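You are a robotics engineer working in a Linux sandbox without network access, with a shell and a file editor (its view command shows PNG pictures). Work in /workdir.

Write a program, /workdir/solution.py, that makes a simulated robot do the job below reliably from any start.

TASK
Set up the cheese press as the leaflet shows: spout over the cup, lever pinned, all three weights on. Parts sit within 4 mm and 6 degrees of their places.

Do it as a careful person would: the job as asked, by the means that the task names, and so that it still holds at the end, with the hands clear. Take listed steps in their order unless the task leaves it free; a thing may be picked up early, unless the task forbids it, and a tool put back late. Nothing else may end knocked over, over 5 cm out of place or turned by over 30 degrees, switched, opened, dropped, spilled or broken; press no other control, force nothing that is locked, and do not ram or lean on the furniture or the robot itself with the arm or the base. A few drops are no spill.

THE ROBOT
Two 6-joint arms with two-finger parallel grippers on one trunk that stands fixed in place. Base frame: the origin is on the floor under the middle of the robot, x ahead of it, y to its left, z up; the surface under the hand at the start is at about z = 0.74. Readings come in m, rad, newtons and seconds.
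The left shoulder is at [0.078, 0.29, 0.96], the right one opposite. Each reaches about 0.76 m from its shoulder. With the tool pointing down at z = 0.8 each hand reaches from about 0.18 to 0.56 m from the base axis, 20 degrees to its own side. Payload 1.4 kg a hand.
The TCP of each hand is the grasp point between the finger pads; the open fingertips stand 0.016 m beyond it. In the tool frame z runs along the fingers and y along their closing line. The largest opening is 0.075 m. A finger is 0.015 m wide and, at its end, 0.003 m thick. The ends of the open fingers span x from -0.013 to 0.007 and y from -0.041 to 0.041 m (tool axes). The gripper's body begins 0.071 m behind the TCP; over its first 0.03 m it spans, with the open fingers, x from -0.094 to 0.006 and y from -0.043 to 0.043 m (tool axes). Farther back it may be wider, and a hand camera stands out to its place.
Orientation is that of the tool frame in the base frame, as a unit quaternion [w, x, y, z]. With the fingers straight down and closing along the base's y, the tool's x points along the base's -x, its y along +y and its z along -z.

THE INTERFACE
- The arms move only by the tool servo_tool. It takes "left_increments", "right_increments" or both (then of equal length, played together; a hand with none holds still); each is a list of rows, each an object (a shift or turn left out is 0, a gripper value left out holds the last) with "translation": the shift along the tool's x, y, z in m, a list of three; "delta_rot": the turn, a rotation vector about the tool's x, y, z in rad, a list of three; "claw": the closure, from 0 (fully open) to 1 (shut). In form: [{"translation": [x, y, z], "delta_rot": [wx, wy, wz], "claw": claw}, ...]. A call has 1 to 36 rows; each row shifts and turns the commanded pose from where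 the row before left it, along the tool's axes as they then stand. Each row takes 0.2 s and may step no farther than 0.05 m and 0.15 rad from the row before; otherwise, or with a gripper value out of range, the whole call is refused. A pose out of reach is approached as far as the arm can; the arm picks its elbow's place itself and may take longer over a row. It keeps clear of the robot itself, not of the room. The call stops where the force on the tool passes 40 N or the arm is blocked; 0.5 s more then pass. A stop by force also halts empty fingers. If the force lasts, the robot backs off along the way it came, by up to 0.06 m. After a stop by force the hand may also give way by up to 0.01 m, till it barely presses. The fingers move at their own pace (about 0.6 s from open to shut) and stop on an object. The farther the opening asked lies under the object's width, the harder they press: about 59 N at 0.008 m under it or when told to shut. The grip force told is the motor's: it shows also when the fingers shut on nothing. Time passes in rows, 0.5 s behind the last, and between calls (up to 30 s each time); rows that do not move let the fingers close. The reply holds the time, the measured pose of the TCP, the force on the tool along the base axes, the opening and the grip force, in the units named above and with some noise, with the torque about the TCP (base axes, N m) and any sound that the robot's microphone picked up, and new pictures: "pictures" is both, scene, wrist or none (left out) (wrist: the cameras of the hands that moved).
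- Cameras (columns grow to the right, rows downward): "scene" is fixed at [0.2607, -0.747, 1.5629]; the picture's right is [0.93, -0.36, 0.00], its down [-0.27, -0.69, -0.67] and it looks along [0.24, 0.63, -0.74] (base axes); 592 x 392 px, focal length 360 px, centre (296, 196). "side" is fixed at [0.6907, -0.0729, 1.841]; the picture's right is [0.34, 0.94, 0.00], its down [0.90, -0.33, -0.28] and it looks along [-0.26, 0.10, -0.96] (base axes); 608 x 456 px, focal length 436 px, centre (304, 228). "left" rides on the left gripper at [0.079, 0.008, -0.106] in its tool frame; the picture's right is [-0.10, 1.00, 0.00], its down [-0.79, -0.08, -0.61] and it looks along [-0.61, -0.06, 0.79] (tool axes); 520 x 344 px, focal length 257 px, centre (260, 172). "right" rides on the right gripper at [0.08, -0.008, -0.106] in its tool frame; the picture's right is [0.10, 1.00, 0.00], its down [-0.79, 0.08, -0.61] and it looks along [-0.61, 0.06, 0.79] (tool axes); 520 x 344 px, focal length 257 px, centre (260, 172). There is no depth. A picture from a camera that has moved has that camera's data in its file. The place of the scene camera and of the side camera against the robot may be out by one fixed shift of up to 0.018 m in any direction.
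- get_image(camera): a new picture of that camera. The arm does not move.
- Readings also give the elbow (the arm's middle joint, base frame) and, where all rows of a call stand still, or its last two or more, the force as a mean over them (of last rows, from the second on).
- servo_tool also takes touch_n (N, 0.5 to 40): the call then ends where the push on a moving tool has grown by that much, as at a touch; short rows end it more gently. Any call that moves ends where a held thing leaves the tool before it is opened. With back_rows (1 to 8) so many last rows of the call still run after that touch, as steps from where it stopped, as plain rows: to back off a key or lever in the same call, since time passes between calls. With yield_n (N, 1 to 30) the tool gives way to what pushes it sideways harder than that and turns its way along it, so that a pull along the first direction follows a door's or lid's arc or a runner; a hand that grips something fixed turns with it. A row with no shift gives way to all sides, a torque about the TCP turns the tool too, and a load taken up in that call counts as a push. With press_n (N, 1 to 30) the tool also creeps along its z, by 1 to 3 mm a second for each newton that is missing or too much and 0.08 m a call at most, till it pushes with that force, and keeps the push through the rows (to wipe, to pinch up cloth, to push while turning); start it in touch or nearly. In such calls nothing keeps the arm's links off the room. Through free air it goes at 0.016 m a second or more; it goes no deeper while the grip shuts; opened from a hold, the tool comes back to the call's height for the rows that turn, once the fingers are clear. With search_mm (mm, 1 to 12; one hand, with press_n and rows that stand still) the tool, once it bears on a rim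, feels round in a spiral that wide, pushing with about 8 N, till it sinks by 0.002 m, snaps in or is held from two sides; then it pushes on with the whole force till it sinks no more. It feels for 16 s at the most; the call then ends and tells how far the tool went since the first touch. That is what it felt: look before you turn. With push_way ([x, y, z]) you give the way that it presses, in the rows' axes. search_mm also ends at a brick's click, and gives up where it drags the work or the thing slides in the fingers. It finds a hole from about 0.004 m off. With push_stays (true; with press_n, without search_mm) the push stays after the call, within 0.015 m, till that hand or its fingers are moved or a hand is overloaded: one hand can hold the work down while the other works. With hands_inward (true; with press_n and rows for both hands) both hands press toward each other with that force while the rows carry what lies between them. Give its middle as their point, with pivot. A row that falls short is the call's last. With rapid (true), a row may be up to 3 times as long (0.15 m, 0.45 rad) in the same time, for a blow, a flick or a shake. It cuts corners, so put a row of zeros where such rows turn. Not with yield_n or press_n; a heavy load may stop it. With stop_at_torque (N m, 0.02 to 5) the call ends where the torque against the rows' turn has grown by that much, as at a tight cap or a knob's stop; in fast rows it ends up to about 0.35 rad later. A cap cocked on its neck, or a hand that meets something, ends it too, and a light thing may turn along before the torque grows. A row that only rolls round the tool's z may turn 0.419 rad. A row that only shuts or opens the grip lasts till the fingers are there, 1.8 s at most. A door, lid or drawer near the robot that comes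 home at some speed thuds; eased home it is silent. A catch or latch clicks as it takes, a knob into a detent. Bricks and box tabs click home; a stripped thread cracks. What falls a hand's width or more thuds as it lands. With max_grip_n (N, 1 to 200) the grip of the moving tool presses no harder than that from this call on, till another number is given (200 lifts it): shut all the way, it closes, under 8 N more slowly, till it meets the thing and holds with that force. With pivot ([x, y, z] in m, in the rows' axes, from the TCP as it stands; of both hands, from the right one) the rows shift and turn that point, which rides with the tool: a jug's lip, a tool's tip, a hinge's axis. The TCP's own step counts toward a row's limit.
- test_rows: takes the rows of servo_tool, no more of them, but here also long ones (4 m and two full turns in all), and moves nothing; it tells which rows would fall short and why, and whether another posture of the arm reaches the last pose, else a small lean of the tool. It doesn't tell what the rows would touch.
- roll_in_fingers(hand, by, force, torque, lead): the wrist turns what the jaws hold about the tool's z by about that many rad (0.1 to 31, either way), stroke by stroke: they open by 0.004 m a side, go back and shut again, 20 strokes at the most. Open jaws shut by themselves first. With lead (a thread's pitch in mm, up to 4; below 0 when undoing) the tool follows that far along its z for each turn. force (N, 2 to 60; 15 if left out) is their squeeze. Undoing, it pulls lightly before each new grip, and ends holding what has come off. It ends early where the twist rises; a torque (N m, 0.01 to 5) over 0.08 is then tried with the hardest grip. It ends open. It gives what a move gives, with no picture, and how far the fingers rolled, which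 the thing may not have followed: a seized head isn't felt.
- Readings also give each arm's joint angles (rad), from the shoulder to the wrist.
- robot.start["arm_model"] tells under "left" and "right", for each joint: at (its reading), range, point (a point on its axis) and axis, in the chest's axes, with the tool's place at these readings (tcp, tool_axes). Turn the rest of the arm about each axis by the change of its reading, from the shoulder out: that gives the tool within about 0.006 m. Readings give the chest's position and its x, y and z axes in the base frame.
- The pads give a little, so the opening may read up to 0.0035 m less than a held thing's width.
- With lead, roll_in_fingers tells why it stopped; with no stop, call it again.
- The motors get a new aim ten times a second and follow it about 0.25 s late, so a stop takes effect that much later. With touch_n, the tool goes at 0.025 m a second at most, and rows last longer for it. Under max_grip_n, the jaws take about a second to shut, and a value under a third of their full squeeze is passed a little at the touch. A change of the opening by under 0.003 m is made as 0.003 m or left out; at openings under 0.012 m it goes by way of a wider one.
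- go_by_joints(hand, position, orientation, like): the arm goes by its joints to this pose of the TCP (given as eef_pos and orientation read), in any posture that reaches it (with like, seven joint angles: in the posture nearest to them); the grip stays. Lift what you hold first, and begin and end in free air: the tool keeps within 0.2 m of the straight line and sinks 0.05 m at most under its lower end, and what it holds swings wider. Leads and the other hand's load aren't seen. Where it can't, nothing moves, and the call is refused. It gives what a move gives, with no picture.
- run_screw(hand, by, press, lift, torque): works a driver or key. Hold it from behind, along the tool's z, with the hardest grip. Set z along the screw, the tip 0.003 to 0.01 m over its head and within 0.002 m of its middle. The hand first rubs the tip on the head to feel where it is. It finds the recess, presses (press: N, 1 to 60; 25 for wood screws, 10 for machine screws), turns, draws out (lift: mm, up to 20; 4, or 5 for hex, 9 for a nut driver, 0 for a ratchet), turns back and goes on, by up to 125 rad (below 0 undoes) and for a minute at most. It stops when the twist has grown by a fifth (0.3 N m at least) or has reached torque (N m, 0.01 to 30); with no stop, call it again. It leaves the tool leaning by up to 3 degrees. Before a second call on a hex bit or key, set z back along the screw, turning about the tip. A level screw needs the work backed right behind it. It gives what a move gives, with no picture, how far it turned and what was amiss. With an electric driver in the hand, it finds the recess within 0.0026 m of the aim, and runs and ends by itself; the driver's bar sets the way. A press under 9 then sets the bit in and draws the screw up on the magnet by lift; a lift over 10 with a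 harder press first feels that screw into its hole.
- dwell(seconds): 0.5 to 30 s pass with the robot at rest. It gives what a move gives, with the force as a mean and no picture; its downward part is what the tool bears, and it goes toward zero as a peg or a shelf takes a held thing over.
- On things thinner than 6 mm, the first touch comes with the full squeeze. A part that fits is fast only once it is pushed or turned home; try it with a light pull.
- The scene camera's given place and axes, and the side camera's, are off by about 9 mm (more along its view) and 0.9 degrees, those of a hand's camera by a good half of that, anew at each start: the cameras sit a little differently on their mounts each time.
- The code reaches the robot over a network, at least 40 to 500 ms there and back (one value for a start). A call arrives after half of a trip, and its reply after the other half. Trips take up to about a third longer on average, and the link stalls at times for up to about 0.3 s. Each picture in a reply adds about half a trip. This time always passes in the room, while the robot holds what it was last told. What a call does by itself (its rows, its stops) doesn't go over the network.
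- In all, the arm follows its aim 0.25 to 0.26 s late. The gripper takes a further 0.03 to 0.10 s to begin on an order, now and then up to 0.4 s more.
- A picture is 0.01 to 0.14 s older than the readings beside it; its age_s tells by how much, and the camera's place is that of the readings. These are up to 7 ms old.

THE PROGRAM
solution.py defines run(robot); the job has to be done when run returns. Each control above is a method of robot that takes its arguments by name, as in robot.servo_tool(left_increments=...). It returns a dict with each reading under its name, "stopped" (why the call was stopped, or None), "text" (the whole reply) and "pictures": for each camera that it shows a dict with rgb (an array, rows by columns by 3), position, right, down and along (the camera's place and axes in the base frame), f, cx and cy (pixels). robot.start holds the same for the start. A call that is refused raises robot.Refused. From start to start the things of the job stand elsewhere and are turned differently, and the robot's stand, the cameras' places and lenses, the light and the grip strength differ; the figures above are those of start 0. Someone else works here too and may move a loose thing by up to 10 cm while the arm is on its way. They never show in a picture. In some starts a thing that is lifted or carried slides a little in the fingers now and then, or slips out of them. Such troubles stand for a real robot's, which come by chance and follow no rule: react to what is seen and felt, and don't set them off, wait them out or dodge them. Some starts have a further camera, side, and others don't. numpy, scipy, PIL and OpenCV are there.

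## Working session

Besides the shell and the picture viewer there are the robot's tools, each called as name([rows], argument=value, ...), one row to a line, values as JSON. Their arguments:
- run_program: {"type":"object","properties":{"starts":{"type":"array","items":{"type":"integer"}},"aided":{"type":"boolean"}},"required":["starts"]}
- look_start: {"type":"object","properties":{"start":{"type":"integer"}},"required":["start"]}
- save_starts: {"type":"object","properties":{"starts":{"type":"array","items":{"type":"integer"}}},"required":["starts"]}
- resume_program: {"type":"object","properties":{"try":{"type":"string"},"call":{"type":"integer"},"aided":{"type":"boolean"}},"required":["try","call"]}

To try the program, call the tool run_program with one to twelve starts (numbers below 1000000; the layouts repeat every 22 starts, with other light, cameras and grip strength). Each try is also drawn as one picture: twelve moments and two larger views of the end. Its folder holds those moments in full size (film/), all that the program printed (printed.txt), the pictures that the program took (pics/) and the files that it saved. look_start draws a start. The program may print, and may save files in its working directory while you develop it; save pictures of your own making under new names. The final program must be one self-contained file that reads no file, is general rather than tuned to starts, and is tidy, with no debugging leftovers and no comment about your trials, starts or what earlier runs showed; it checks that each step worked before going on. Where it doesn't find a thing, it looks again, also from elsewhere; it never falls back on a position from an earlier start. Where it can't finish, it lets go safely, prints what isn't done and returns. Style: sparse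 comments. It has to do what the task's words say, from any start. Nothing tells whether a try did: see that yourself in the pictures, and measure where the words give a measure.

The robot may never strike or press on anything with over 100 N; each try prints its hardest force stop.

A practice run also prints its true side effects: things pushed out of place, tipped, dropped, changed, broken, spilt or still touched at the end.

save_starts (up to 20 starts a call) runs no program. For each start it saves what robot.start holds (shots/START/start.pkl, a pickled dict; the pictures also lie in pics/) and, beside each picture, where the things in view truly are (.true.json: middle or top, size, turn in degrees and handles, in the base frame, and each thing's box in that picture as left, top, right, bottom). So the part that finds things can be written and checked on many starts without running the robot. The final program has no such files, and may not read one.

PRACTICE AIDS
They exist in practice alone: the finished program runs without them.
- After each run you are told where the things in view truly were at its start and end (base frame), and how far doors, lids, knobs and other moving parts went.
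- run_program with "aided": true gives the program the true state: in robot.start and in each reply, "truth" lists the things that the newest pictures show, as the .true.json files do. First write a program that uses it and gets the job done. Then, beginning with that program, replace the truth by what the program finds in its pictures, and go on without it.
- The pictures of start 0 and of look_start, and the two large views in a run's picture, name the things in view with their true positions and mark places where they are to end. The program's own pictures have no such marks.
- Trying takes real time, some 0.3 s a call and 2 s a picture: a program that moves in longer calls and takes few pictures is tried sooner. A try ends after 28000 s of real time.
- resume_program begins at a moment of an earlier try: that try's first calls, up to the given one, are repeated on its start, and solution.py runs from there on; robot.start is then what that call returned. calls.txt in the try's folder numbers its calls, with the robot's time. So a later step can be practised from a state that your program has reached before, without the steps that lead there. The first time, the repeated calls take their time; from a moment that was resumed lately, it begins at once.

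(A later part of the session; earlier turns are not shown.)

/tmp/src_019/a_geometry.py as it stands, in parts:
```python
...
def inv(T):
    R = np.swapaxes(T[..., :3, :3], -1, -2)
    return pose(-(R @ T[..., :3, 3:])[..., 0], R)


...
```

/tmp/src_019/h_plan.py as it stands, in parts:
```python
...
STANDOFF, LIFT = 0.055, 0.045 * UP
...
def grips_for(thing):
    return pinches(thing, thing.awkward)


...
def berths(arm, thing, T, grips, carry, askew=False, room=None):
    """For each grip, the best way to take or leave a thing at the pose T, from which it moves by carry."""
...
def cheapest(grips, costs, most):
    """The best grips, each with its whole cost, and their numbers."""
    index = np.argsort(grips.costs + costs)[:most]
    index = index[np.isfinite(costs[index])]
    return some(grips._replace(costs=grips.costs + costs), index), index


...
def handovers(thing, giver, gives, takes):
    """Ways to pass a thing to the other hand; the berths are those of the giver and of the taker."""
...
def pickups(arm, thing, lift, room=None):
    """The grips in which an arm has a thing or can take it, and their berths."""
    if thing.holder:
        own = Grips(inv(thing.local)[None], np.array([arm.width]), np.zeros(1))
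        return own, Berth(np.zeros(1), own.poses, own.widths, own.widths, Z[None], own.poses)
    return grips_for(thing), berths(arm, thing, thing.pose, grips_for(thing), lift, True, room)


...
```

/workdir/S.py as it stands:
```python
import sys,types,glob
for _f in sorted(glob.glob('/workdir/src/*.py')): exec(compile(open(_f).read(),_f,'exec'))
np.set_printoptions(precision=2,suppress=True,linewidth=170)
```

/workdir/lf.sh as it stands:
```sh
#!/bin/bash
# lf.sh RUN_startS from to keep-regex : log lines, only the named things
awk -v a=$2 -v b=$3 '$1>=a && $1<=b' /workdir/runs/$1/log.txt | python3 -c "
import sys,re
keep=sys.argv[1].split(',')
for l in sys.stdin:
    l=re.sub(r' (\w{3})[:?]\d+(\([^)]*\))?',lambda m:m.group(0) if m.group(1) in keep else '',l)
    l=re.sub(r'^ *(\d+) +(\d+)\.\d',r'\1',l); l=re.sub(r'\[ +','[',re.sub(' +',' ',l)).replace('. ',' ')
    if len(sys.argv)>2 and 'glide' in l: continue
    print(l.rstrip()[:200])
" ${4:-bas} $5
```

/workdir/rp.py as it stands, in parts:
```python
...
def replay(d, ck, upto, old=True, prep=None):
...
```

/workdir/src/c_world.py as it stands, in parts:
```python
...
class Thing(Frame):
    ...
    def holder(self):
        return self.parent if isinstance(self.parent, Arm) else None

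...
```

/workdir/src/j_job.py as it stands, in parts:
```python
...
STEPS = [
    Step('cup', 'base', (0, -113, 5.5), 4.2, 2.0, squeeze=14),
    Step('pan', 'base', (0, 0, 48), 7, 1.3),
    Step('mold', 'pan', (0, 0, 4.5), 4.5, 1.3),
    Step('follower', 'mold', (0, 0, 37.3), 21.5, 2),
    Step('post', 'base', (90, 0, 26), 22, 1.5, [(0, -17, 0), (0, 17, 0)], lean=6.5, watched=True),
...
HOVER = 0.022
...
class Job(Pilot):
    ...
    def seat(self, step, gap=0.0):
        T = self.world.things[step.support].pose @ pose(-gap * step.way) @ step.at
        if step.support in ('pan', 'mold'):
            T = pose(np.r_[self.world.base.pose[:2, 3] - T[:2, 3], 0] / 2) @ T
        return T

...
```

```bash
cd /workdir && export OMP_NUM_THREADS=1 OPENBLAS_NUM_THREADS=1 && (python t_mock.py 0 1 2 3 4 5 6 7 8 9 10 11 12 14 15 16 17 18 19 20 21 > /tmp/mock_all.txt 2>&1 &) ; ./lf.sh 019_start137 700 770 bas,lev,pin | cut -c1-170
```

```text
700 glide r off [0.8 0.7 1.1 -2.5 -2.4 0.3] lead [-1.1 -2.6 -3.3] F [-0.3 -0.2 0.6]
701 glide r off [0.7 0.7 1.1 -2.5 -2.4 0.3] lead [-1.9 -2.6 -4.2] F [0 -0.4 1.3]
702 glide l off [-3 1.2 -0.8 10.9 9.5 -2.8] lead [2.1 -4 4.7] F [-2.5 1.1 -1 ]
703 glide l off [-7.3 1.6 -0.9 21.5 21.1 -8.6] lead [5.8 -4.9 5.2] F [-4.7 1 2.1]
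704 shove F [array([-2 , -0.3, 0.1]), array([1.2, -0.2, 1 ])]
705 press (np.float64(2.0), False) gap 30.8 off [0.1 0.7 -1 3.1 5.4 0.2] F [-0.7 -0.5 -1.1]
706 shove F [array([-3.6, 2.3, -2.3]), array([1 , -1.1, 1 ])]
707 press (np.float64(2.0), True) gap 30.4 off [0.2 1.7 -1.9 5.4 6 3.3] F [-3.5 1.6 -1.7]
708 shove F [array([-4 , 0 , 0.7]), array([2.1, 1.3, 0.4])]
709 press (np.float64(3.0), True) gap 30.5 off [0.1 0.5 -1.2 8.9 7.2 -1.5] F [-0.1 -0.3 -0.5]
709 slide False gap 30.5 off [0.1 0.5 -1.2 8.9 7.2 -1.5] F [-0.1 -0.3 -0.5]
710 glide l off [1.3 -0.9 -0.5 -1.2 1.7 2.8] lead [1.9 -4.4 5.3] F [1.4 -0.1 -2.2]
710 slide True gap 34.7 off [-0 -0.8 -0.5 -1.2 1.7 2.8] F [1.4 -0.1 -2.2]
711 look l bas:77(-0.4 1.6 -0.0) lev:83(-0.8 2.0 0.3) pin:71(-1.2 1.3 -0.8)
712 look r bas:78(-0.4 1.6 0.0) lev:61(-0.9 1.7 0.2) pin?0(-1.2 1.3 -0.8)
713 glide r off [0.2 -0.2 0.1 4.5 -3.8 3.1] lead [-2.1 -2.5 -5.7] F [0.3 0.3 1.7]
714 glide r off [-0.2 -0.2 0 3.3 -0.2 -3.7] lead [-1.8 -3.1 -6 ] F [1.7 -0.9 1.8]
715 glide r off [-0.4 -0.1 -0 1.6 1.4 -1.4] lead [-1.3 -3.6 -5.3] F [-2 0.3 0.1]
716 glide l off [-3.8 0 -1.1 6 2.8 1.1] lead [3.5 -4.9 5.9] F [-3.6 1 -0.9]
717 glide l off [-7.4 0.8 -1.1 13.3 20.3 -7.4] lead [7.1 -5.2 6.4] F [-5.9 2 1.3]
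718 shove F [array([-3.7, 0.4, -1.7]), array([-0.9, -1 , 1.1])]
719 press (np.float64(2.0), False) gap 31.0 off [0 -0 -0.8 -3.6 3.9 -3.8] F [2.5 -2.7 0.4]
720 shove F [array([-3 , 0.9, -0.8]), array([-1.4, 0.1, 0.2])]
721 press (np.float64(2.0), True) gap 30.6 off [0.1 0.3 -1 3.8 11.9 -1 ] F [-1.9 2.2 -1 ]
722 shove F [array([-6 , 0.6, 0.1]), array([-1 , -0.5, -2.2])]
723 press (np.float64(3.0), True) gap 30.0 off [0.2 1.1 -0.5 11 9.9 -1.4] F [-1.5 0.5 -0.3]
723 slide False gap 30.0 off [0.2 1.1 -0.5 11 9.9 -1.4] F [-1.5 0.5 -0.3]
724 glide l off [3.3 -0.2 0 1.1 -1.2 2.5] lead [1.8 -5 5.8] F [3.8 -4.3 -1 ]
724 slide True gap 32.7 off [-0 0 0 1.1 -1.2 2.5] F [3.8 -4.3 -1 ]
725 look l bas:78(-0.2 1.6 0.0) lev:79(0.2 2.8 0.3) pin:57(-0.5 0.7 -0.6)
726 look r bas:78(-0.2 1.7 0.0) lev:60(0.0 1.6 0.2) pin?0(-0.4 0.7 -0.5)
727 glide r off [-0 -1.3 -1.9 9.9 3.3 -2.5] lead [-0.9 -3.4 -2.1] F [-0.6 -0.8 0.1]
728 glide r off [0.4 -1 0.4 -5.3 -1.4 1.8] lead [-1.2 -2.6 -2.2] F [0.2 0.4 -0.2]
729 glide r off [0.4 -0.6 0.2 -3.5 -4.6 2.3] lead [-1.4 -2.4 -2.5] F [0.8 -2.1 1.7]
730 glide r off [-0.3 -0 -0.2 -0.8 1.9 -3 ] lead [-1.2 -2.3 -2.1] F [1.8 -1 0.9]
731 glide l off [-5.4 0.5 -1.3 6.2 9.1 -7.7] lead [4.5 -5.9 6.7] F [-5 1.2 -0.8]
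732 shove F [array([-4 , 0.2, -0.3]), array([1.9, -1.9, 1.8])]
733 press (np.float64(2.0), False) gap 31.1 off [0.1 0.1 -0.7 -0.5 5.4 -0.6] F [0.3 -1.7 -0.8]
734 shove F [array([-2.6, 1.6, -2.2]), array([-0.4, -0.1, -0.4])]
735 press (np.float64(2.0), True) gap 30.8 off [0.1 0.3 -0.4 2.9 4.4 -4.6] F [-1.7 0.8 -0.4]
736 shove F [array([-3.8, -0.2, 0.5]), array([0.1, -0.1, 0.4])]
737 press (np.float64(3.0), True) gap 30.8 off [0.1 0.2 -2.9 0.7 7.9 -3.6] F [1.4 -1.1 -1 ]
737 slide False gap 30.8 off [0.1 0.2 -2.9 0.7 7.9 -3.6] F [1.4 -1.1 -1 ]
738 glide l off [-1.1 -0 -2.7 0.5 4.8 -2 ] lead [2.5 -4.6 7.3] F [2.4 -0.6 -1.1]
738 slide True gap 37.2 off [0 -0.1 -2.7 0.5 4.8 -2 ] F [2.4 -0.6 -1.1]
739 look l bas:77(-0.1 1.7 0.0) lev:85(-0.9 1.9 0.2) pin?29(-0.3 1.5 -1.0)
739 REGAIN pin False
740 look r bas:81(-0.1 1.7 0.0) lev:64(-0.8 1.9 0.2) pin?0(-17.6 0.9 34.9)
741 glide r off [-0.4 -2.8 -0.8 3.2 5.8 -5.4] lead [-1 -1.6 -1.6] F [-0.5 -1.6 0.2]
742 glide r off [0.6 -0.4 1 -4.1 -2.3 -0.8] lead [-1.4 -1.3 -2.3] F [0.7 -0.7 1.1]
743 glide r off [0.6 0.2 0.6 -3 -2.1 -1.1] lead [-1.5 -1.5 -2.5] F [1.9 -1.3 2 ]
744 glide r off [0.3 0.7 -0.1 1.9 -6.4 0 ] lead [-2 -1.4 -2.4] F [1.2 -0.6 0.9]
745 glide l off [59.7 -29.9 -26.1 -307.1 -674 11.3] lead [1.8 -5.3 -16 ] F [-8.4 4.8 18.6]
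745 slide True gap 12.6 off [4.6 -26 -26.2 -307.1 -674 11.3] F [-8.4 4.8 18.6]
746 glide r off [11.1 -6.3 0.7 -8.5 -20.1 -52.3] lead [-2 -1.4 -2.4] F [6.7 -0.1 1.4]
747 grip right 46.0 -> 45.7 mm 0 N
748 glide r off [-3.3 -2.9 -1.8 -23.2 9.2 2.3] lead [0.2 0.8 0.6] F [-1.3 -0.9 -1.1]
749 travel right (0.411 -0.088 0.985) pitch 58
750 look l bas:60(-2.5 1.4 -0.0) lev:93(-0.6 -2.7 -2.3) pin:41(-0.5 2.6 25.3)
751 look r bas:75(-1.2 2.0 -0.0) lev:68(0.0 -2.2 -2.2) pin?29(0.7 3.2 25.3)
751 threaded False gap 55.2 off [-1 -25.3 -23.9 -323.6 -640.8 8 ] F [-6.5 3.9 17.2] [10.3s]
751 enter False gap 55.2 off [-1 -25.3 -23.9 -323.6 -640.8 8 ] F [-6.5 3.9 17.2] [20.0s]
751 WITHDRAW pin gap 55.2
752 glide l off [1.6 -19.3 -29.1 -344.8 -658 -19.6] lead [-1.1 5.3 -16 ] F [-7 1 25.5]
752 slide True gap 48.1 off [0.5 -19.1 -29.1 -344.8 -658 -19.6] F [-7 1 25.5]
753 glide l off [18.1 -21.4 -33.4 -332.8 -659.3 -12.6] lead [-2.5 10.1 -16 ] F [-9.3 1.3 27.2]
754 travel right (0.418 -0.045 0.922) pitch 46
755 glide l off [6 -18.5 -35 -330.3 -658.1 -9.4] lead [-2.9 16 -16 ] F [-10 -1.7 26.1]
756 glide l off [6 -19.1 -31.5 -360.6 -657.6 5.1] lead [-11.2 16 -16 ] F [-5.8 -4.8 26.1]
756 TROUBLE pin: the hand is held up
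756 plan pin: relay cost 15.5 left (0.468 0.053 0.903) pitch 14
756 plan pin: relay cost 15.7 left (0.468 0.053 0.903) pitch 14
757 travel right (0.290 -0.438 1.023) pitch 9
757 PUT_DOWN pin left
758 travel left (0.304 0.197 0.801) pitch 41
759 look l bas:80(0.2 1.8 -0.0) pin?17(-3.3 -16.7 20.1)
759 REGAIN pin False
760 glide l off [2.4 7.6 31.6 89.4 15.5 -36.4] lead [-3.4 -5.2 -16 ] F [2.1 -4.1 12.3]
761 glide l off [1.9 8.3 30.9 91.4 11.8 -33.3] lead [-4.9 -10.9 -16 ] F [0.6 -2.6 15.9]
762 glide l off [1 7.5 31 99.7 1 -11.9] lead [-6 -14.6 -16 ] F [0.6 -0.3 15.6]
763 glide l off [0.6 6.5 31 107 0.1 -5.2] lead [-7 -16 -16.] F [2.2 0.6 13.2]
763 TROUBLE pin: the hand is held up
763 plan pin: relay cost 10.7 left (0.302 0.205 0.796) pitch 46
763 plan pin: relay cost 10.8 left (0.302 0.205 0.796) pitch 46
763 PUT_DOWN pin left
765 travel left (0.333 0.356 0.799) pitch 42
766 look l bas?0(0.2 1.8 -0.0) pin?16(9.3 15.0 19.6)
766 REGAIN pin False
767 glide l off [-4.5 -4.4 32 -52.6 48.7 23.5] lead [6.9 6.5 -16 ] F [1.6 3.9 9.9]
768 glide l off [-5.7 -5.7 31 -53.6 43.3 24.3] lead [10.5 10.4 -16 ] F [0.7 3.7 14.9]
769 glide l off [-4.9 -4.9 31.1 -69.1 57.8 12.5] lead [14.3 14.3 -16 ] F [-1.3 1.8 13.6]
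770 glide l off [-3.8 -4.4 30.6 -74.6 73.2 4 ] lead [16 16 -16.] F [-1.5 1.1 13.2]
770 TROUBLE pin: the hand is held up
770 plan pin: relay cost 8.7 left (0.335 0.357 0.795) pitch 45
770 PUT_DOWN pin left
```

```bash
cd /workdir && ./lf.sh 019_start147 226 330 bar noglide | cut -c1-150 | head -90
```

```text
226 look r
226 misfit post 0.8 mm 0.5 1.1 deg
226 misfit post 0.8 mm 0.5 1.1 deg
226 misfit post 0.8 mm 0.5 1.1 deg
226 DONE post
226 STEP bar
226 plan bar: handover cost 7.1 left (0.449 -0.188 0.759) pitch 45
227 travel right (0.290 -0.440 1.032) pitch 11
227 TAKE bar left
227 TROUBLE bar: no free way
227 plan bar: handover cost 8.6 left (0.449 -0.188 0.759) pitch 45
227 TAKE bar left
227 TROUBLE bar: no free way
227 plan bar: handover cost 10.1 left (0.449 -0.188 0.759) pitch 45
227 plan bar: handover cost 6.2 right (0.438 -0.271 0.760) pitch 0 [2.1s]
228 travel left (0.292 0.433 1.028) pitch 9
228 TAKE bar right
229 travel right (0.438 -0.272 0.814) pitch 0
230 look r bar:94
232 look r bar:94
234 grip right 0.0 -> 51.4 mm 58 N
236 look r bar:91(-0.7 1.4 0.2)
236 plan bar: relay cost 2.1 right (0.439 -0.271 0.806) pitch 0
236 plan bar: relay cost 2.1 right (0.439 -0.271 0.806) pitch 0
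236 PUT_DOWN bar right
238 travel right (0.415 -0.425 0.796) pitch 0
239 look r bar:89(0.1 -0.1 1.6)
244 grip right 75.0 -> 75.0 mm 0 N
246 look r bar:94
246 plan None
246 plan bar: handover cost 6.2 right (0.417 -0.426 0.761) pitch 0 [1.8s]
246 TAKE bar right
247 travel right (0.418 -0.427 0.816) pitch 0
248 look r bar:95
250 look r bar:93
252 grip right 0.0 -> 51.4 mm 58 N
254 look r bar:86(0.1 0.3 1.2)
254 plan bar: relay cost 2.1 right (0.417 -0.426 0.805) pitch 1
254 plan bar: relay cost 2.1 right (0.417 -0.426 0.805) pitch 1
254 PUT_DOWN bar right
255 travel right (0.416 -0.426 0.795) pitch 0
256 look r bar:88(-0.8 -0.4 1.1)
260 grip right 75.0 -> 75.0 mm 0 N
262 look r bar:94
262 plan None
262 plan bar: handover cost 6.3 right (0.415 -0.425 0.761) pitch 0 [1.6s]
262 TAKE bar right
263 travel right (0.416 -0.426 0.816) pitch 1
264 look r bar:94
266 look r bar:93
268 grip right 0.0 -> 51.4 mm 58 N
270 look r bar:87(-0.5 -0.1 0.8)
270 plan bar: relay cost 2.1 right (0.414 -0.424 0.803) pitch 0
270 plan bar: relay cost 2.1 right (0.414 -0.424 0.803) pitch 0
270 PUT_DOWN bar right
271 travel right (0.415 -0.424 0.792) pitch 0
272 look r bar:89(-0.2 0.0 0.7)
276 grip right 75.0 -> 75.0 mm 0 N
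278 look r bar:94
278 plan None
278 plan bar: handover cost 6.2 right (0.415 -0.425 0.761) pitch 0 [1.6s]
278 TAKE bar right
279 travel right (0.415 -0.425 0.816) pitch 0
280 look r bar:94
282 look r bar:94
284 grip right 0.0 -> 51.4 mm 58 N
286 look r bar:85(-0.2 0.1 1.4)
286 plan bar: relay cost 2.1 right (0.415 -0.425 0.808) pitch 0
286 plan bar: relay cost 2.1 right (0.415 -0.425 0.808) pitch 0
286 PUT_DOWN bar right
287 travel right (0.414 -0.425 0.794) pitch 0
288 look r bar:91(-0.5 -0.1 1.2)
292 grip right 75.0 -> 75.0 mm 0 N
294 look r bar:94
294 plan None
294 plan bar: handover cost 6.2 right (0.415 -0.425 0.761) pitch 0 [1.7s]
294 TAKE bar right
295 travel right (0.417 -0.425 0.817) pitch 0
296 look r bar:93
298 look r bar:95
300 grip right 0.0 -> 51.4 mm 57 N
302 look r bar:86(0.1 0.0 0.6)
302 plan bar: relay cost 2.1 right (0.413 -0.424 0.804) pitch 0
302 plan bar: relay cost 2.1 right (0.413 -0.424 0.804) pitch 0
302 PUT_DOWN bar right
303 travel right (0.415 -0.426 0.793) pitch 0
304 look r bar:88(-0.6 0.1 1.2)
308 grip right 75.0 -> 75.0 mm 0 N
310 look r bar:94
310 plan None
```

```bash
cd /workdir && cat src/e_vision.py
```

```text
# ------------------------------------------------------------------- vision

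class Eye:
    """A hand camera at some pose, and what stands in its way."""

    def __init__(self, world, arm, tool, width):
        self.world, self.arm = world, arm
        self.f, self.centre, self.size = arm.lens
        self.pose = tool @ arm.camera.local
        self.fingers = finger_poses(tool, width)
        other = world.other(arm)
        self.beads = body_beads(other.links, other.width)

    def pixels(self, P):
        return self.centre + self.f * P[..., :2] / np.maximum(P[..., 2:], 1e-3)

    def rays(self, rows_columns):
        uv = rows_columns[:, ::-1]
        return np.c_[(uv - self.centre) / self.f, np.ones(len(uv))] @ self.pose[:3, :3].T

    def ground(self, rows_columns):
        D = self.rays(rows_columns)
        return self.pose[:2, 3] + D[:, :2] * (TABLE - self.pose[2, 3]) / np.minimum(D[:, 2:], -0.01)

    def shows(self, P, screens):
        """Indices of the points that are in the picture and not behind anything."""
        C = apply(inv(self.pose), P)
        uv, eye = self.pixels(C), self.pose[:3, 3]
        index = np.flatnonzero((C[:, 2] > 0.03) & (uv > 4).all(1) & (uv < self.size - 5).all(1))
        for shape, T, grow in screens:
            near = index[self.grazes(P[index], apply(T, shape.middle)[None], shape.radius)]
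            if len(near):
                back = inv(T)
                index = np.setdiff1d(index, near[shape.hides(apply(back, P[near]), apply(back, eye), grow)], True)
        return index[~self.grazes(P[index], self.beads, RADII + 2 * MM)]

    def grazes(self, P, centres, radii):
        eye = self.pose[:3, 3]
        ray, off = P - eye, centres - eye
        length, along = (ray * ray).sum(1)[:, None], ray @ off.T
        t = np.clip(along / length, 0, 1)
        return ((off * off).sum(1) - 2 * t * along + t * t * length < radii ** 2).any(1)

    def screens(self, without=None):
        return ([(FINGER, T, 1.2 * MM) for T in self.fingers] + [(SHELF, EYE, 0.0)]
                + [(t.shape, t.pose, 0.3 * MM) for t in self.world.known() if t is not without])

    def sight(self, shape, T, screens, most=260):
        return Sight(self, shape, T, screens + [(shape, T, -0.2 * MM)], most)


class Sight:
    """The edges of one shape that one camera should see."""

    def __init__(self, eye, shape, T, screens, most):
        self.eye, self.shape, self.T, self.screens = eye, shape, T, screens
        self.M = inv(eye.pose) @ T
        rows, weight, rim = shape.features(inv(self.M)[:3, 3])
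        self.rows, self.weight, self.rim = rows, weight, rim
        stride = max(1, len(rows) // (3 * most))
        index = np.arange(0, len(rows), stride)
        index = index[eye.shows(apply(T, rows[index, 0]), screens)]
        if len(index) > most:
            stride *= len(index) / most
            index = index[np.linspace(0, len(index) - 1, most).astype(int)]
        self.rows, self.rim = rows[index], rim[index]
        self.length = np.minimum(self.project(np.zeros(6))[3] * stride, 12)
        self.weight = weight[index] * self.length

    def motion(self, P, z):
        """Pixels of points of the shape, and how they move with its twist."""
        M = self.M @ nudge(z)
        C = apply(M, P)
        D = np.zeros((len(P), 2, 3))
        D[:, 0, 0] = D[:, 1, 1] = 1
        D[:, :, 2] = -C[:, :2] / C[:, 2:]
        D = D * (self.eye.f / C[:, 2])[:, None, None] @ M[:3, :3]
        return self.eye.pixels(C), np.concatenate([D, -D @ skew(P)], 2)

    def project(self, z):
        uv, J = self.motion(self.rows[:, 0], z)
        along = (J[:, :, :3] @ self.rows[:, 1, :, None])[..., 0]
        normal = unit(along[:, ::-1] * [-1, 1])
        out = (J[:, :, :3] @ self.rows[:, 2:].sum(1)[:, :, None])[..., 0]
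        normal *= np.where((normal * out).sum(1) < 0, -1, 1)[:, None]
        return uv, normal, J, norm(along, axis=1) * STEP

    def rates(self, z):
        uv, normal, J, _ = self.project(z)
        return uv, normal, (normal[:, None] @ J)[:, 0]

    def bare(self, z):
        """The share of the shape's surface at which the picture shows only the table."""
        P = apply(self.T @ nudge(z), self.shape.skin)
        P = P[self.eye.shows(P, self.screens[:-1])]
        u, v = self.eye.pixels(apply(inv(self.eye.pose), P)).round().astype(int).T
        return self.eye.green()[v, u].sum() / (len(P) + 25)


class View(Eye):
    """A picture that was taken."""

    def __init__(self, world, arm, picture):
        super().__init__(world, arm, arm.tool, arm.width)
        self.rgb = picture['rgb']
        self.image = cv2.GaussianBlur(self.rgb.astype(np.float32), (0, 0), 0.6)
        self.painted = None

    def labels(self):
        """The tint of each pixel, judged against the table's."""
        if self.painted is None:
            r, g, b = np.moveaxis(np.log(self.image + 4) - self.arm.table, -1, 0)
            red, blue = r - g, b - g
            grey, wood = (blue > 0.07) & (red < 0.32), (red > 0.6) | (red > 0.44) & (blue + 1.1 * red > 0.34)
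            burnt = (self.image[..., 0] > 205) & (self.image[..., 2] > 140)
            self.painted = np.select(
                [(red < 0.09) & (np.abs(blue + 0.03) < 0.15) & (g < 0.6) & ~burnt, blue - red > 0.3, grey & (g < -0.12), grey,
                 burnt, blue + 1.1 * red < 0.05, (red > 0.32) & (g < -0.3), wood],
                [GREEN, BLUE, BLACK, WHITE, PALE, BRASS, DARK, RED], PALE).astype(np.uint8)
        return self.painted

    def green(self):
        return cv2.erode(np.uint8(self.labels() == GREEN), np.ones((5, 5), np.uint8))

    @functools.lru_cache(5)
    def edge_maps(self):
        """Edge strength in eight directions, at three degrees of blur."""
        gx, gy = (cv2.Sobel(self.image, cv2.CV_32F, *d) / 8 for d in ((1, 0), (0, 1)))
        xx, yy, xy = (np.einsum('ijk,ijk->ij', a, b) for a, b in ((gx, gx), (gy, gy), (gx, gy)))
        power = [np.sqrt(np.maximum(c * c * xx + s * s * yy + 2 * c * s * xy, 0))
                 for c, s in ((math.cos(a), math.sin(a)) for a in np.arange(8) * math.pi / 8)]
        strength, maps = [np.clip((power[k] - 1.7 * power[k - 4] - 3) / 15, 0, 1) for k in range(8)], {}
        for r in (1, 3, 6):
            disc = cv2.getStructuringElement(cv2.MORPH_ELLIPSE, (2 * r + 1,) * 2)
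            wide = [cv2.GaussianBlur(cv2.dilate(s, disc), (0, 0), 0.7 * r) for s in strength]
            layers = np.stack([m - 0.7 * cv2.blur(m, (41, 41)) for m in wide]).astype(np.float16)
            maps[r] = np.pad(layers, ((0, 0), (1, 1), (1, 1)), constant_values=0.1)
        return maps

    def nearest_edge(self, uv, normal, reach):
        """Offset of the likeliest edge along each normal, and how clear it is."""
        d = np.arange(-reach - 1.5, reach + 1.6, 0.5)
        profile = 0
        for side in (-1, 0, 1):
            X = ((uv + side * normal[:, ::-1] * [1, -1])[:, None] + d[:, None] * normal[:, None]).astype(np.float32)
            profile = profile + cv2.remap(self.image, X[..., 0], X[..., 1], cv2.INTER_LINEAR,
                                          borderMode=cv2.BORDER_REPLICATE) / 3
        G = norm(profile[:, 4:] - profile[:, :-4], axis=2) / 2
        d, middle = d[3:-3], G[:, 1:-1]
        peak = (middle >= G[:, :-2]) & (middle > G[:, 2:]) & (middle > 4.5)
        merit = peak * np.minimum(middle, 25) * np.exp(-(d / reach) ** 2)
        i, j = np.arange(len(uv)), merit.argmax(1)
        a, b, c = G[i, j], G[i, j + 1], G[i, j + 2]
        offset = d[j] + 0.25 * np.clip((a - c) / np.minimum(a - 2 * b + c, -1e-6), -1, 1)
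        return offset, (merit.max(1) > 0) * np.minimum(b / 14, 1)


def about_middle(shape, T, cov):
    """A covariance along the room's axes at the shape's middle, as one of its own twist."""
    A = adjoint(inv(T) @ pose(apply(T, shape.middle)))
    return A @ cov @ A.T


def root(cov):
    values, vectors = np.linalg.eigh(cov)
    return vectors * np.sqrt(np.maximum(values, 0))


def anneal(sights, cov, random, tries=3000):
    """The twist within cov that lays the edges best onto those in the pictures."""
    L, total = root(cov), sum(s.weight.sum() for s in sights)
    picks = [random.choice(len(s.rows), max(1, int(160 * s.weight.sum() / total)), p=s.weight / s.weight.sum())
             for s in sights]

    def linear(x):
        for s, i in zip(sights, picks):
            uv, normal, J, _ = s.project(L @ x)
            way = np.round(np.arctan2(normal[i, 1], normal[i, 0]) * 8 / math.pi).astype(int) % 8
            yield s.eye, uv[i] - J[i] @ L @ x, way, J[i].reshape(-1, 6) @ L

    def score(X, blur):
        merit = -0.5 * (X * X).sum(1)
        for view, uv, way, J in parts:
            U = np.clip(uv + (X @ J.T).reshape(len(X), -1, 2) + 1.5, 0, view.size + 1).astype(int)
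            merit += 0.6 * view.edge_maps()[blur][way, U[..., 1], U[..., 0]].sum(1, dtype=np.float32)
        return merit

    parts = list(linear(np.zeros(6)))
    J = np.concatenate([p[3] for p in parts])
    _, gain, axes = np.linalg.svd(J / math.sqrt(len(J) / 2), full_matrices=False)
    X = 1.2 * random.standard_normal((int(tries * np.clip(gain[0] / 10, 0.2, 4)), 6))
    for blur, pixels, keep in ((6, 4, 150), (6, 3, 100), (3, 2, 60), (3, 1.5, 40), (1, 1, 20), (1, 0.6, 10)):
        if blur < 6 or gain[0] > 4:
            X = X[np.argsort(-score(X, blur))[:keep]]
            if gain[0] > 10 and blur == 3:
                parts = list(linear(X[0]))
            Y = np.repeat(X, 600 // keep, 0)
            X = np.r_[X, Y + (random.standard_normal(Y.shape) * np.minimum(pixels / (gain + 1e-9), 0.5)) @ axes]
    return L @ X[score(X, 1).argmax()]


EDGE_TRUST, SWELL = 0.3, 0.2


def align(sights, cov, z, mean=np.zeros(6)):
    """Refines a twist on the nearest edges; also gives its information and the share of edges found.

    A seventh unknown lets the whole outline swell or shrink a little, as it does with blur and shade."""
    z, mean, cov = np.r_[z, 0], np.r_[mean, 0], block_diag(cov, 1)
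    for reach in (3.5, 2.5, 2, 2):
        found = []
        for s in sights:
            uv, normal, A = s.rates(z[:6])
            A = np.c_[A, s.rim * np.hypot(SWELL, SWELL * MM * norm(A[:, :3], axis=1))]
            offset, clear = s.eye.nearest_edge(uv + z[6] * A[:, 6:] * normal, normal, reach)
            found.append((A, offset + A @ z, clear * s.weight))
        A, target, weight = (np.concatenate(column) for column in zip(*found))
        for _ in range(3):
            miss = target - A @ z
            W = EDGE_TRUST * weight / (1 + (miss / (0.4 * reach)) ** 2) ** 2
            information, gradient = A.T @ (A * W[:, None]), A.T @ (W * target)
            z = mean + cov @ np.linalg.solve(np.eye(7) + information @ cov, gradient - information @ mean)
    hits, tied = weight * np.exp(-(target - A @ z) ** 2), information[:6, 6] / (information[6, 6] + 1)
    return (z[:6], information[:6, :6] - np.outer(tied, information[6, :6]), gradient[:6] - tied * gradient[6],
            hits.sum() / sum(s.weight.sum() for s in sights))


def blur_of(sight, cov):
    """How far, in pixels, the edges may be from where they are expected."""
    A = sight.rates(np.zeros(6))[2]
    return math.sqrt(np.average(((A @ cov) * A).sum(1), weights=sight.weight))


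Match = namedtuple('Match', 'share absent information gradient')


def match(view, thing, cov):
    """How a thing fits a picture near where it is expected; None if too little of it is in view."""
    sight, z = view.sight(thing.shape, thing.pose, view.screens(thing)), np.zeros(6)
    if sight.weight.sum() < 40:
        return None
    if blur_of(sight, cov) > 1.3:
        z = anneal([sight], cov, view.world.random)
        moved = view.sight(thing.shape, thing.pose @ nudge(z), sight.screens[:-1])
        if moved.weight.sum() < 40:
            return None
        sight.rows, sight.weight, sight.rim = moved.rows, moved.weight, moved.rim
    z, information, gradient, share = align([sight], cov, z)
    absent = sight.bare(z) > (0.3 if thing.kind == 'pan' else 0.06) or share < 0.12 and sight.weight.sum() > 120
    return Match(share, absent, information, gradient)


SLIPS = (0.03, 0.1), (0.3, 0.3), (1, 0.33)
END_FOR_END = rot(2, math.pi)


def track(view, thing, slip=None, content=0.35, least=0.35):
    """Updates the filter from one thing in one picture. True: seen, False: not there, None: can't tell.

    The farther it would have slipped, the better it has to fit there."""
    camera = view.arm.camera
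    view.pose, view.fingers = camera.pose, finger_poses(view.arm.tool, view.arm.width)
    cov = thing.doubt(camera)
    best, thing.share, slipped = match(view, thing, cov), 0.0, 0
    for scale, gain in SLIPS if best and slip is not None else ():
        if best.absent or best.share < min(content, 0.95 - gain):
            other = match(view, thing, cov + scale * slip)
            if other and not other.absent and other.share > (0.5 if best.absent else max(0.62, best.share + gain)):
                best, slipped = other, scale
    if slipped:
        thing.loosen(slipped * slip)
    if best:
        thing.share = best.share
    if not best or best.absent or best.share < least:
        return False if best and best.absent else None
    floor = about_middle(thing.shape, thing.pose, spread(2.5, 1) if thing.kind in ('rack', 'leaflet') else spread(0.15, 0.06))
    damping = np.linalg.inv(np.eye(6) + best.information @ floor)
    view.world.learn(thing, camera, damping @ best.information, damping @ best.gradient)
    return True


def holes_agree(view, lever):
    """How much better the lever's holes fit a picture as it is thought to lie than end for end."""
    votes = []
    for T in (lever.pose, lever.pose @ END_FOR_END):
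        sight = view.sight(lever.shape, T, view.screens(lever), 3000)
        if not len(sight.rows):
            return 0.0
        hole = (np.abs(np.abs(sight.rows[:, 0, 0]) - 0.1455) < 0.006) & (np.abs(sight.rows[:, 1, 0]) < 0.999)
        offset, clear = view.nearest_edge(*sight.rates(np.zeros(6))[:2], 2)
        votes.append((hole * sight.weight) @ (clear * np.exp(-offset ** 2 / 1.5) - 0.35))
    return votes[0] - votes[1]


def finger_slip(thing):
    A = adjoint(inv(thing.local))
    return A @ spread((6, 1, 6), (3, 12, 3)) @ A.T


def regain(view, thing):
    """Looks whether a held thing has swung round between the fingers, or the base has been shifted with all it bears."""
    local, options = thing.local, []
    if thing.holder:
        starts, slip = rot(1, np.array([20, -20, 40, -40, 60, -60, 85, -85]) * DEG) @ local, finger_slip(thing)
    else:
        x, y, yaw = grid(np.arange(-0.1, 0.11, 0.04), np.arange(-0.1, 0.11, 0.04), (-0.35, 0, 0.35)).T
        starts, slip = local @ pose(np.c_[x, y, 0 * x]) @ rot(2, yaw), spread((15, 15, 0.2), (0.1, 0.1, 7))
    for thing.local in starts:
        found = match(view, thing, thing.doubt(view.arm.camera) + slip)
        if found and not found.absent and found.share > 0.6:
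            options.append((found.share, thing.local))
    thing.local = max(options, key=lambda option: option[0], default=(0, local))[1]
    if options:
        thing.loosen(slip)
    return bool(options and track(view, thing, least=0.5))


class Jaws:
    """The outline of the open fingers, as a shape."""

    def __init__(self, width):
        rows = np.concatenate([edge_rows(stations(a, b), unit(b - a), UP, UP)
                               for a, b in zip(FINGER_OUTLINE, FINGER_OUTLINE[1:])])
        rows[:, 0, 1] += width / 2
        self.rows = np.r_[rows, rows * [1, -1, 1]]

    def features(self, eye):
        return self.rows, np.full(len(self.rows), 0.7), np.zeros(len(self.rows), bool)


def find_mount(view):
    """Learns from the fingers how the camera sits on the hand."""
    arm = view.arm
    sight = Sight(view, Jaws(arm.width), arm.tool, [], 260)
    cov = arm.doubt(arm.camera)
    z = anneal([sight], 2.5 * cov, view.world.random, 8000)
    z, information, gradient, share = align([sight], cov, z)
    if share > 0.6:
        view.world.learn(arm, arm.camera, information, gradient)
    return share > 0.6
```

```bash
cd /workdir && export OMP_NUM_THREADS=1 OPENBLAS_NUM_THREADS=1 && cat > t_x.py <<'EOF'
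from rp import *
g,job=replay('019_start147',226,236)
globals().update({k:v for k,v in g.items() if not k.startswith('__')})
np.set_printoptions(precision=3)
w=job.world; t=w.things['bar']; st=STEPS[5]; seat=job.seat(st); carry=-(seat[:3,:3]@st.way)*(st.depth+HOVER)
print(t.holder and t.holder.name, inv(t.local), t.holder.berth.grip)
for t.awkward in (False,True):
  finals={a:berths(a,t,seat,grips_for(t),carry) for a in w.arms}
  for a in w.arms:
    tk=cheapest(grips_for(t),finals[a].cost,30)[0]
    print(a.name,len(tk.costs)); 
    for T,c in list(zip(tk.poses,tk.costs))[:8]: print('  ',c.round(2),(T[:3,3]*1e3).round(),T[:3,2].round(2),T[:3,0].round(2))
  own,first=pickups(t.holder,t,LIFT)
  takes=cheapest(grips_for(t),finals[w.left].cost,30)[0]
  for k in range(3): print([round(m.cost,1) for m in handovers(t,t.holder,own,takes)][:20])
  own2=own._replace(poses=t.holder.berth.held[None])
  print('ideal',[round(m.cost,1) for m in handovers(t,t.holder,own2,takes)][:20])
EOF
python t_x.py 2>&1 | tail -60; cat /tmp/mock_all.txt
```

```text
replay ends before 237 servo_tool
right [[-1.    -0.002  0.001  0.026]
 [-0.002  1.    -0.003 -0.   ]
 [-0.001 -0.003 -1.     0.021]
 [ 0.     0.     0.     1.   ]] [[-1.     0.     0.     0.026]
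 [ 0.     1.     0.     0.   ]
 [-0.     0.    -1.     0.02 ]
 [ 0.     0.     0.     1.   ]]
left 0
right 11
   0.74 [ 48. -19.   9.] [-0.26  0.97  0.  ] [0.97 0.26 0.  ]
   0.88 [42. 19.  9.] [ 0.26 -0.97  0.  ] [-0.97 -0.26  0.  ]
   1.23 [ 46. -19.   9.] [0. 1. 0.] [ 1. -0.  0.]
   1.24 [ 49. -18.   9.] [-0.5   0.87  0.  ] [0.87 0.5  0.  ]
   1.3 [41. 18.  9.] [ 0.5  -0.87  0.  ] [-0.87 -0.5   0.  ]
   1.49 [46. 19.  9.] [ 0. -1.  0.] [1. 0. 0.]
   1.56 [ 42. -19.   9.] [0.26 0.97 0.  ] [-0.97  0.26  0.  ]
   1.7 [ 44. -19.   9.] [0. 1. 0.] [-1.  0.  0.]
[]
[]
[]
ideal []
left 13
   2.43 [ 48. -18.   9.] [-0.42  0.91  0.  ] [0.91 0.42 0.  ]
   4.26 [ 44. -24.   9.] [-0.17  0.98  0.  ] [-0.98 -0.17  0.  ]
   4.41 [ 52. -22.   9.] [-0.42  0.91  0.  ] [0.91 0.42 0.  ]
   4.51 [ 43. -24.   9.] [-0.09  1.    0.  ] [-1.   -0.09  0.  ]
   4.81 [ 45. -24.   9.] [-0.26  0.97  0.  ] [-0.97 -0.26  0.  ]
   6.28 [ 45. -19.   9.] [-0.09  1.    0.  ] [-1.   -0.09  0.  ]
   9.11 [52.  4.  9.] [-0.34  0.94  0.  ] [0.94 0.34 0.  ]
   9.91 [44. 19.  9.] [ 0.34 -0.94  0.  ] [0.94 0.34 0.  ]
right 30
   0.74 [ 47. -19.   9.] [-0.17  0.98  0.  ] [0.98 0.17 0.  ]
   0.74 [ 48. -19.   9.] [-0.26  0.97  0.  ] [0.97 0.26 0.  ]
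   0.8 [ 48. -18.   9.] [-0.34  0.94  0.  ] [0.94 0.34 0.  ]
   0.88 [42. 19.  9.] [ 0.26 -0.97  0.  ] [-0.97 -0.26  0.  ]
   0.99 [42. 18.  9.] [ 0.34 -0.94  0.  ] [-0.94 -0.34  0.  ]
   1.03 [ 48. -18.   9.] [-0.42  0.91  0.  ] [0.91 0.42 0.  ]
   1.17 [ 47. -19.   9.] [-0.09  1.    0.  ] [1.   0.09 0.  ]
   1.17 [ 43. -19.   9.] [0.17 0.98 0.  ] [-0.98  0.17  0.  ]
[np.float64(2.3), np.float64(2.3), np.float64(4.3), np.float64(2.4), np.float64(inf), np.float64(2.6), np.float64(inf), np.float64(4.1), np.float64(2.3), np.float64(2.5), np.float64(inf), np.float64(2.3), np.float64(2.4), np.float64(2.2), np.float64(inf), np.float64(2.3), np.float64(6.9), np.float64(inf), np.float64(inf), np.float64(inf)]
[np.float64(inf), np.float64(6.9), np.float64(2.3), np.float64(inf), np.float64(2.7), np.float64(2.4), np.float64(inf), np.float64(2.4), np.float64(2.5), np.float64(inf), np.float64(2.4), np.float64(2.4), np.float64(2.3), np.float64(inf), np.float64(inf), np.float64(inf), np.float64(2.5), np.float64(2.6), np.float64(2.5), np.float64(inf)]
[np.float64(inf), np.float64(inf), np.float64(2.3), np.float64(inf), np.float64(2.9), np.float64(inf), np.float64(4.4), np.float64(2.6), np.float64(inf), np.float64(2.6), np.float64(2.3), np.float64(inf), np.float64(inf), np.float64(2.8), np.float64(2.4), np.float64(2.5), np.float64(2.8), np.float64(2.5), np.float64(5.3), np.float64(2.3)]
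ideal [np.float64(2.3), np.float64(inf), np.float64(inf), np.float64(2.3), np.float64(inf), np.float64(2.3), np.float64(2.3), np.float64(inf), np.float64(inf), np.float64(2.4), np.float64(2.6), np.float64(inf), np.float64(inf), np.float64(2.3), np.float64(2.8), np.float64(inf), np.float64(inf), np.float64(2.5), np.float64(2.5), np.float64(2.5)]
```

```bash
cd /workdir && export OMP_NUM_THREADS=1 OPENBLAS_NUM_THREADS=1 && sleep 200; cat /tmp/mock_all.txt; cat ed.py; sed -n 1,400p src/f_search.py | grep -n "def resting_poses" -A32
```

```text
L0 646s cpu 38 left [] | 
L1 675s cpu 35 left [] | 
L2 699s cpu 30 left [] | 
L3 652s cpu 34 left [] | 
L4 663s cpu 35 left [] | 
L5 652s cpu 38 left [] | 
L6 763s cpu 38 left [] | ASIDE weight 3
def sub(f,*pairs):
    f=f if '/' in f else '/workdir/src/'+f+'.py'*('.' not in f)
    s=open(f).read()
    for a,b in zip(pairs[::2],pairs[1::2]):
        assert s.count(a)==1,(f,a,s.count(a)); s=s.replace(a,b)
    open(f,'w').write(s)
def cut(f,a,b,new):
    f=f if '/' in f else '/workdir/src/'+f+'.py'*('.' not in f)
    s=open(f).read(); assert s.count(a)==1,(f,a,s.count(a)); i=s.index(a); j=s.index(b,i) if b else len(s)
    open(f,'w').write(s[:i]+new+s[j:])
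40:def resting_poses(shape):
41-    """The ways in which a shape can lie on a flat top."""
42-    if shape is SHAPES['pin']:
43-        return shape.upright @ rot(1, np.arange(6) * 60 * DEG)
44-    points = shape.edges[:, 0]
45-    hull, poses = ConvexHull(points), []
46-    for corners, (*normal, offset) in zip(points[hull.simplices], hull.equations):
47-        shares = np.linalg.lstsq((corners - shape.centre).T, normal, rcond=None)[0]
48-        if shares.min() > -1e-6 and all(T[2, :3] @ normal > -0.99 for T in poses):
49-            poses.append(pose(-offset * UP, Rotation.align_vectors([-UP], [normal])[0].as_matrix()))
50-    return np.array(poses)
51-
52-
53-class Clues:
54-    """The colours in some pictures that neither the robot nor the known things account for."""
55-
56-    def __init__(self, views, thing):
57-        self.views, self.thing, self.shape, self.random = views, thing, thing.shape, thing.world.random
58-        self.tints, self.rays, self.top = sorted(set(thing.shape.tints)), [], Top(views, thing.world.top)
59-        self.leaflet = thing.world.things['leaflet']
60-        main = np.bincount(thing.shape.tints).argmax()
61-        self.maps = [self.paint(view, thing, main) for view in views]
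62-        self.rays = np.concatenate(self.rays)
63-
64-    def paint(self, view, thing, main):
65-        def cover(solid, T):
66-            C = apply(inv(view.pose) @ T, solid.rows[:, 0])
67-            uv, mask = view.pixels(C[C[:, 2] > 0.02]) / 2, np.zeros_like(labels)
68-            if len(uv) > 2:
69-                cv2.fillConvexPoly(mask, cv2.convexHull(uv.round().astype(np.int32)), 1)
70-            return cv2.dilate(mask, None) > 0
71-
72-        plain, screens = view.labels()[::2, ::2], view.screens(thing)
```

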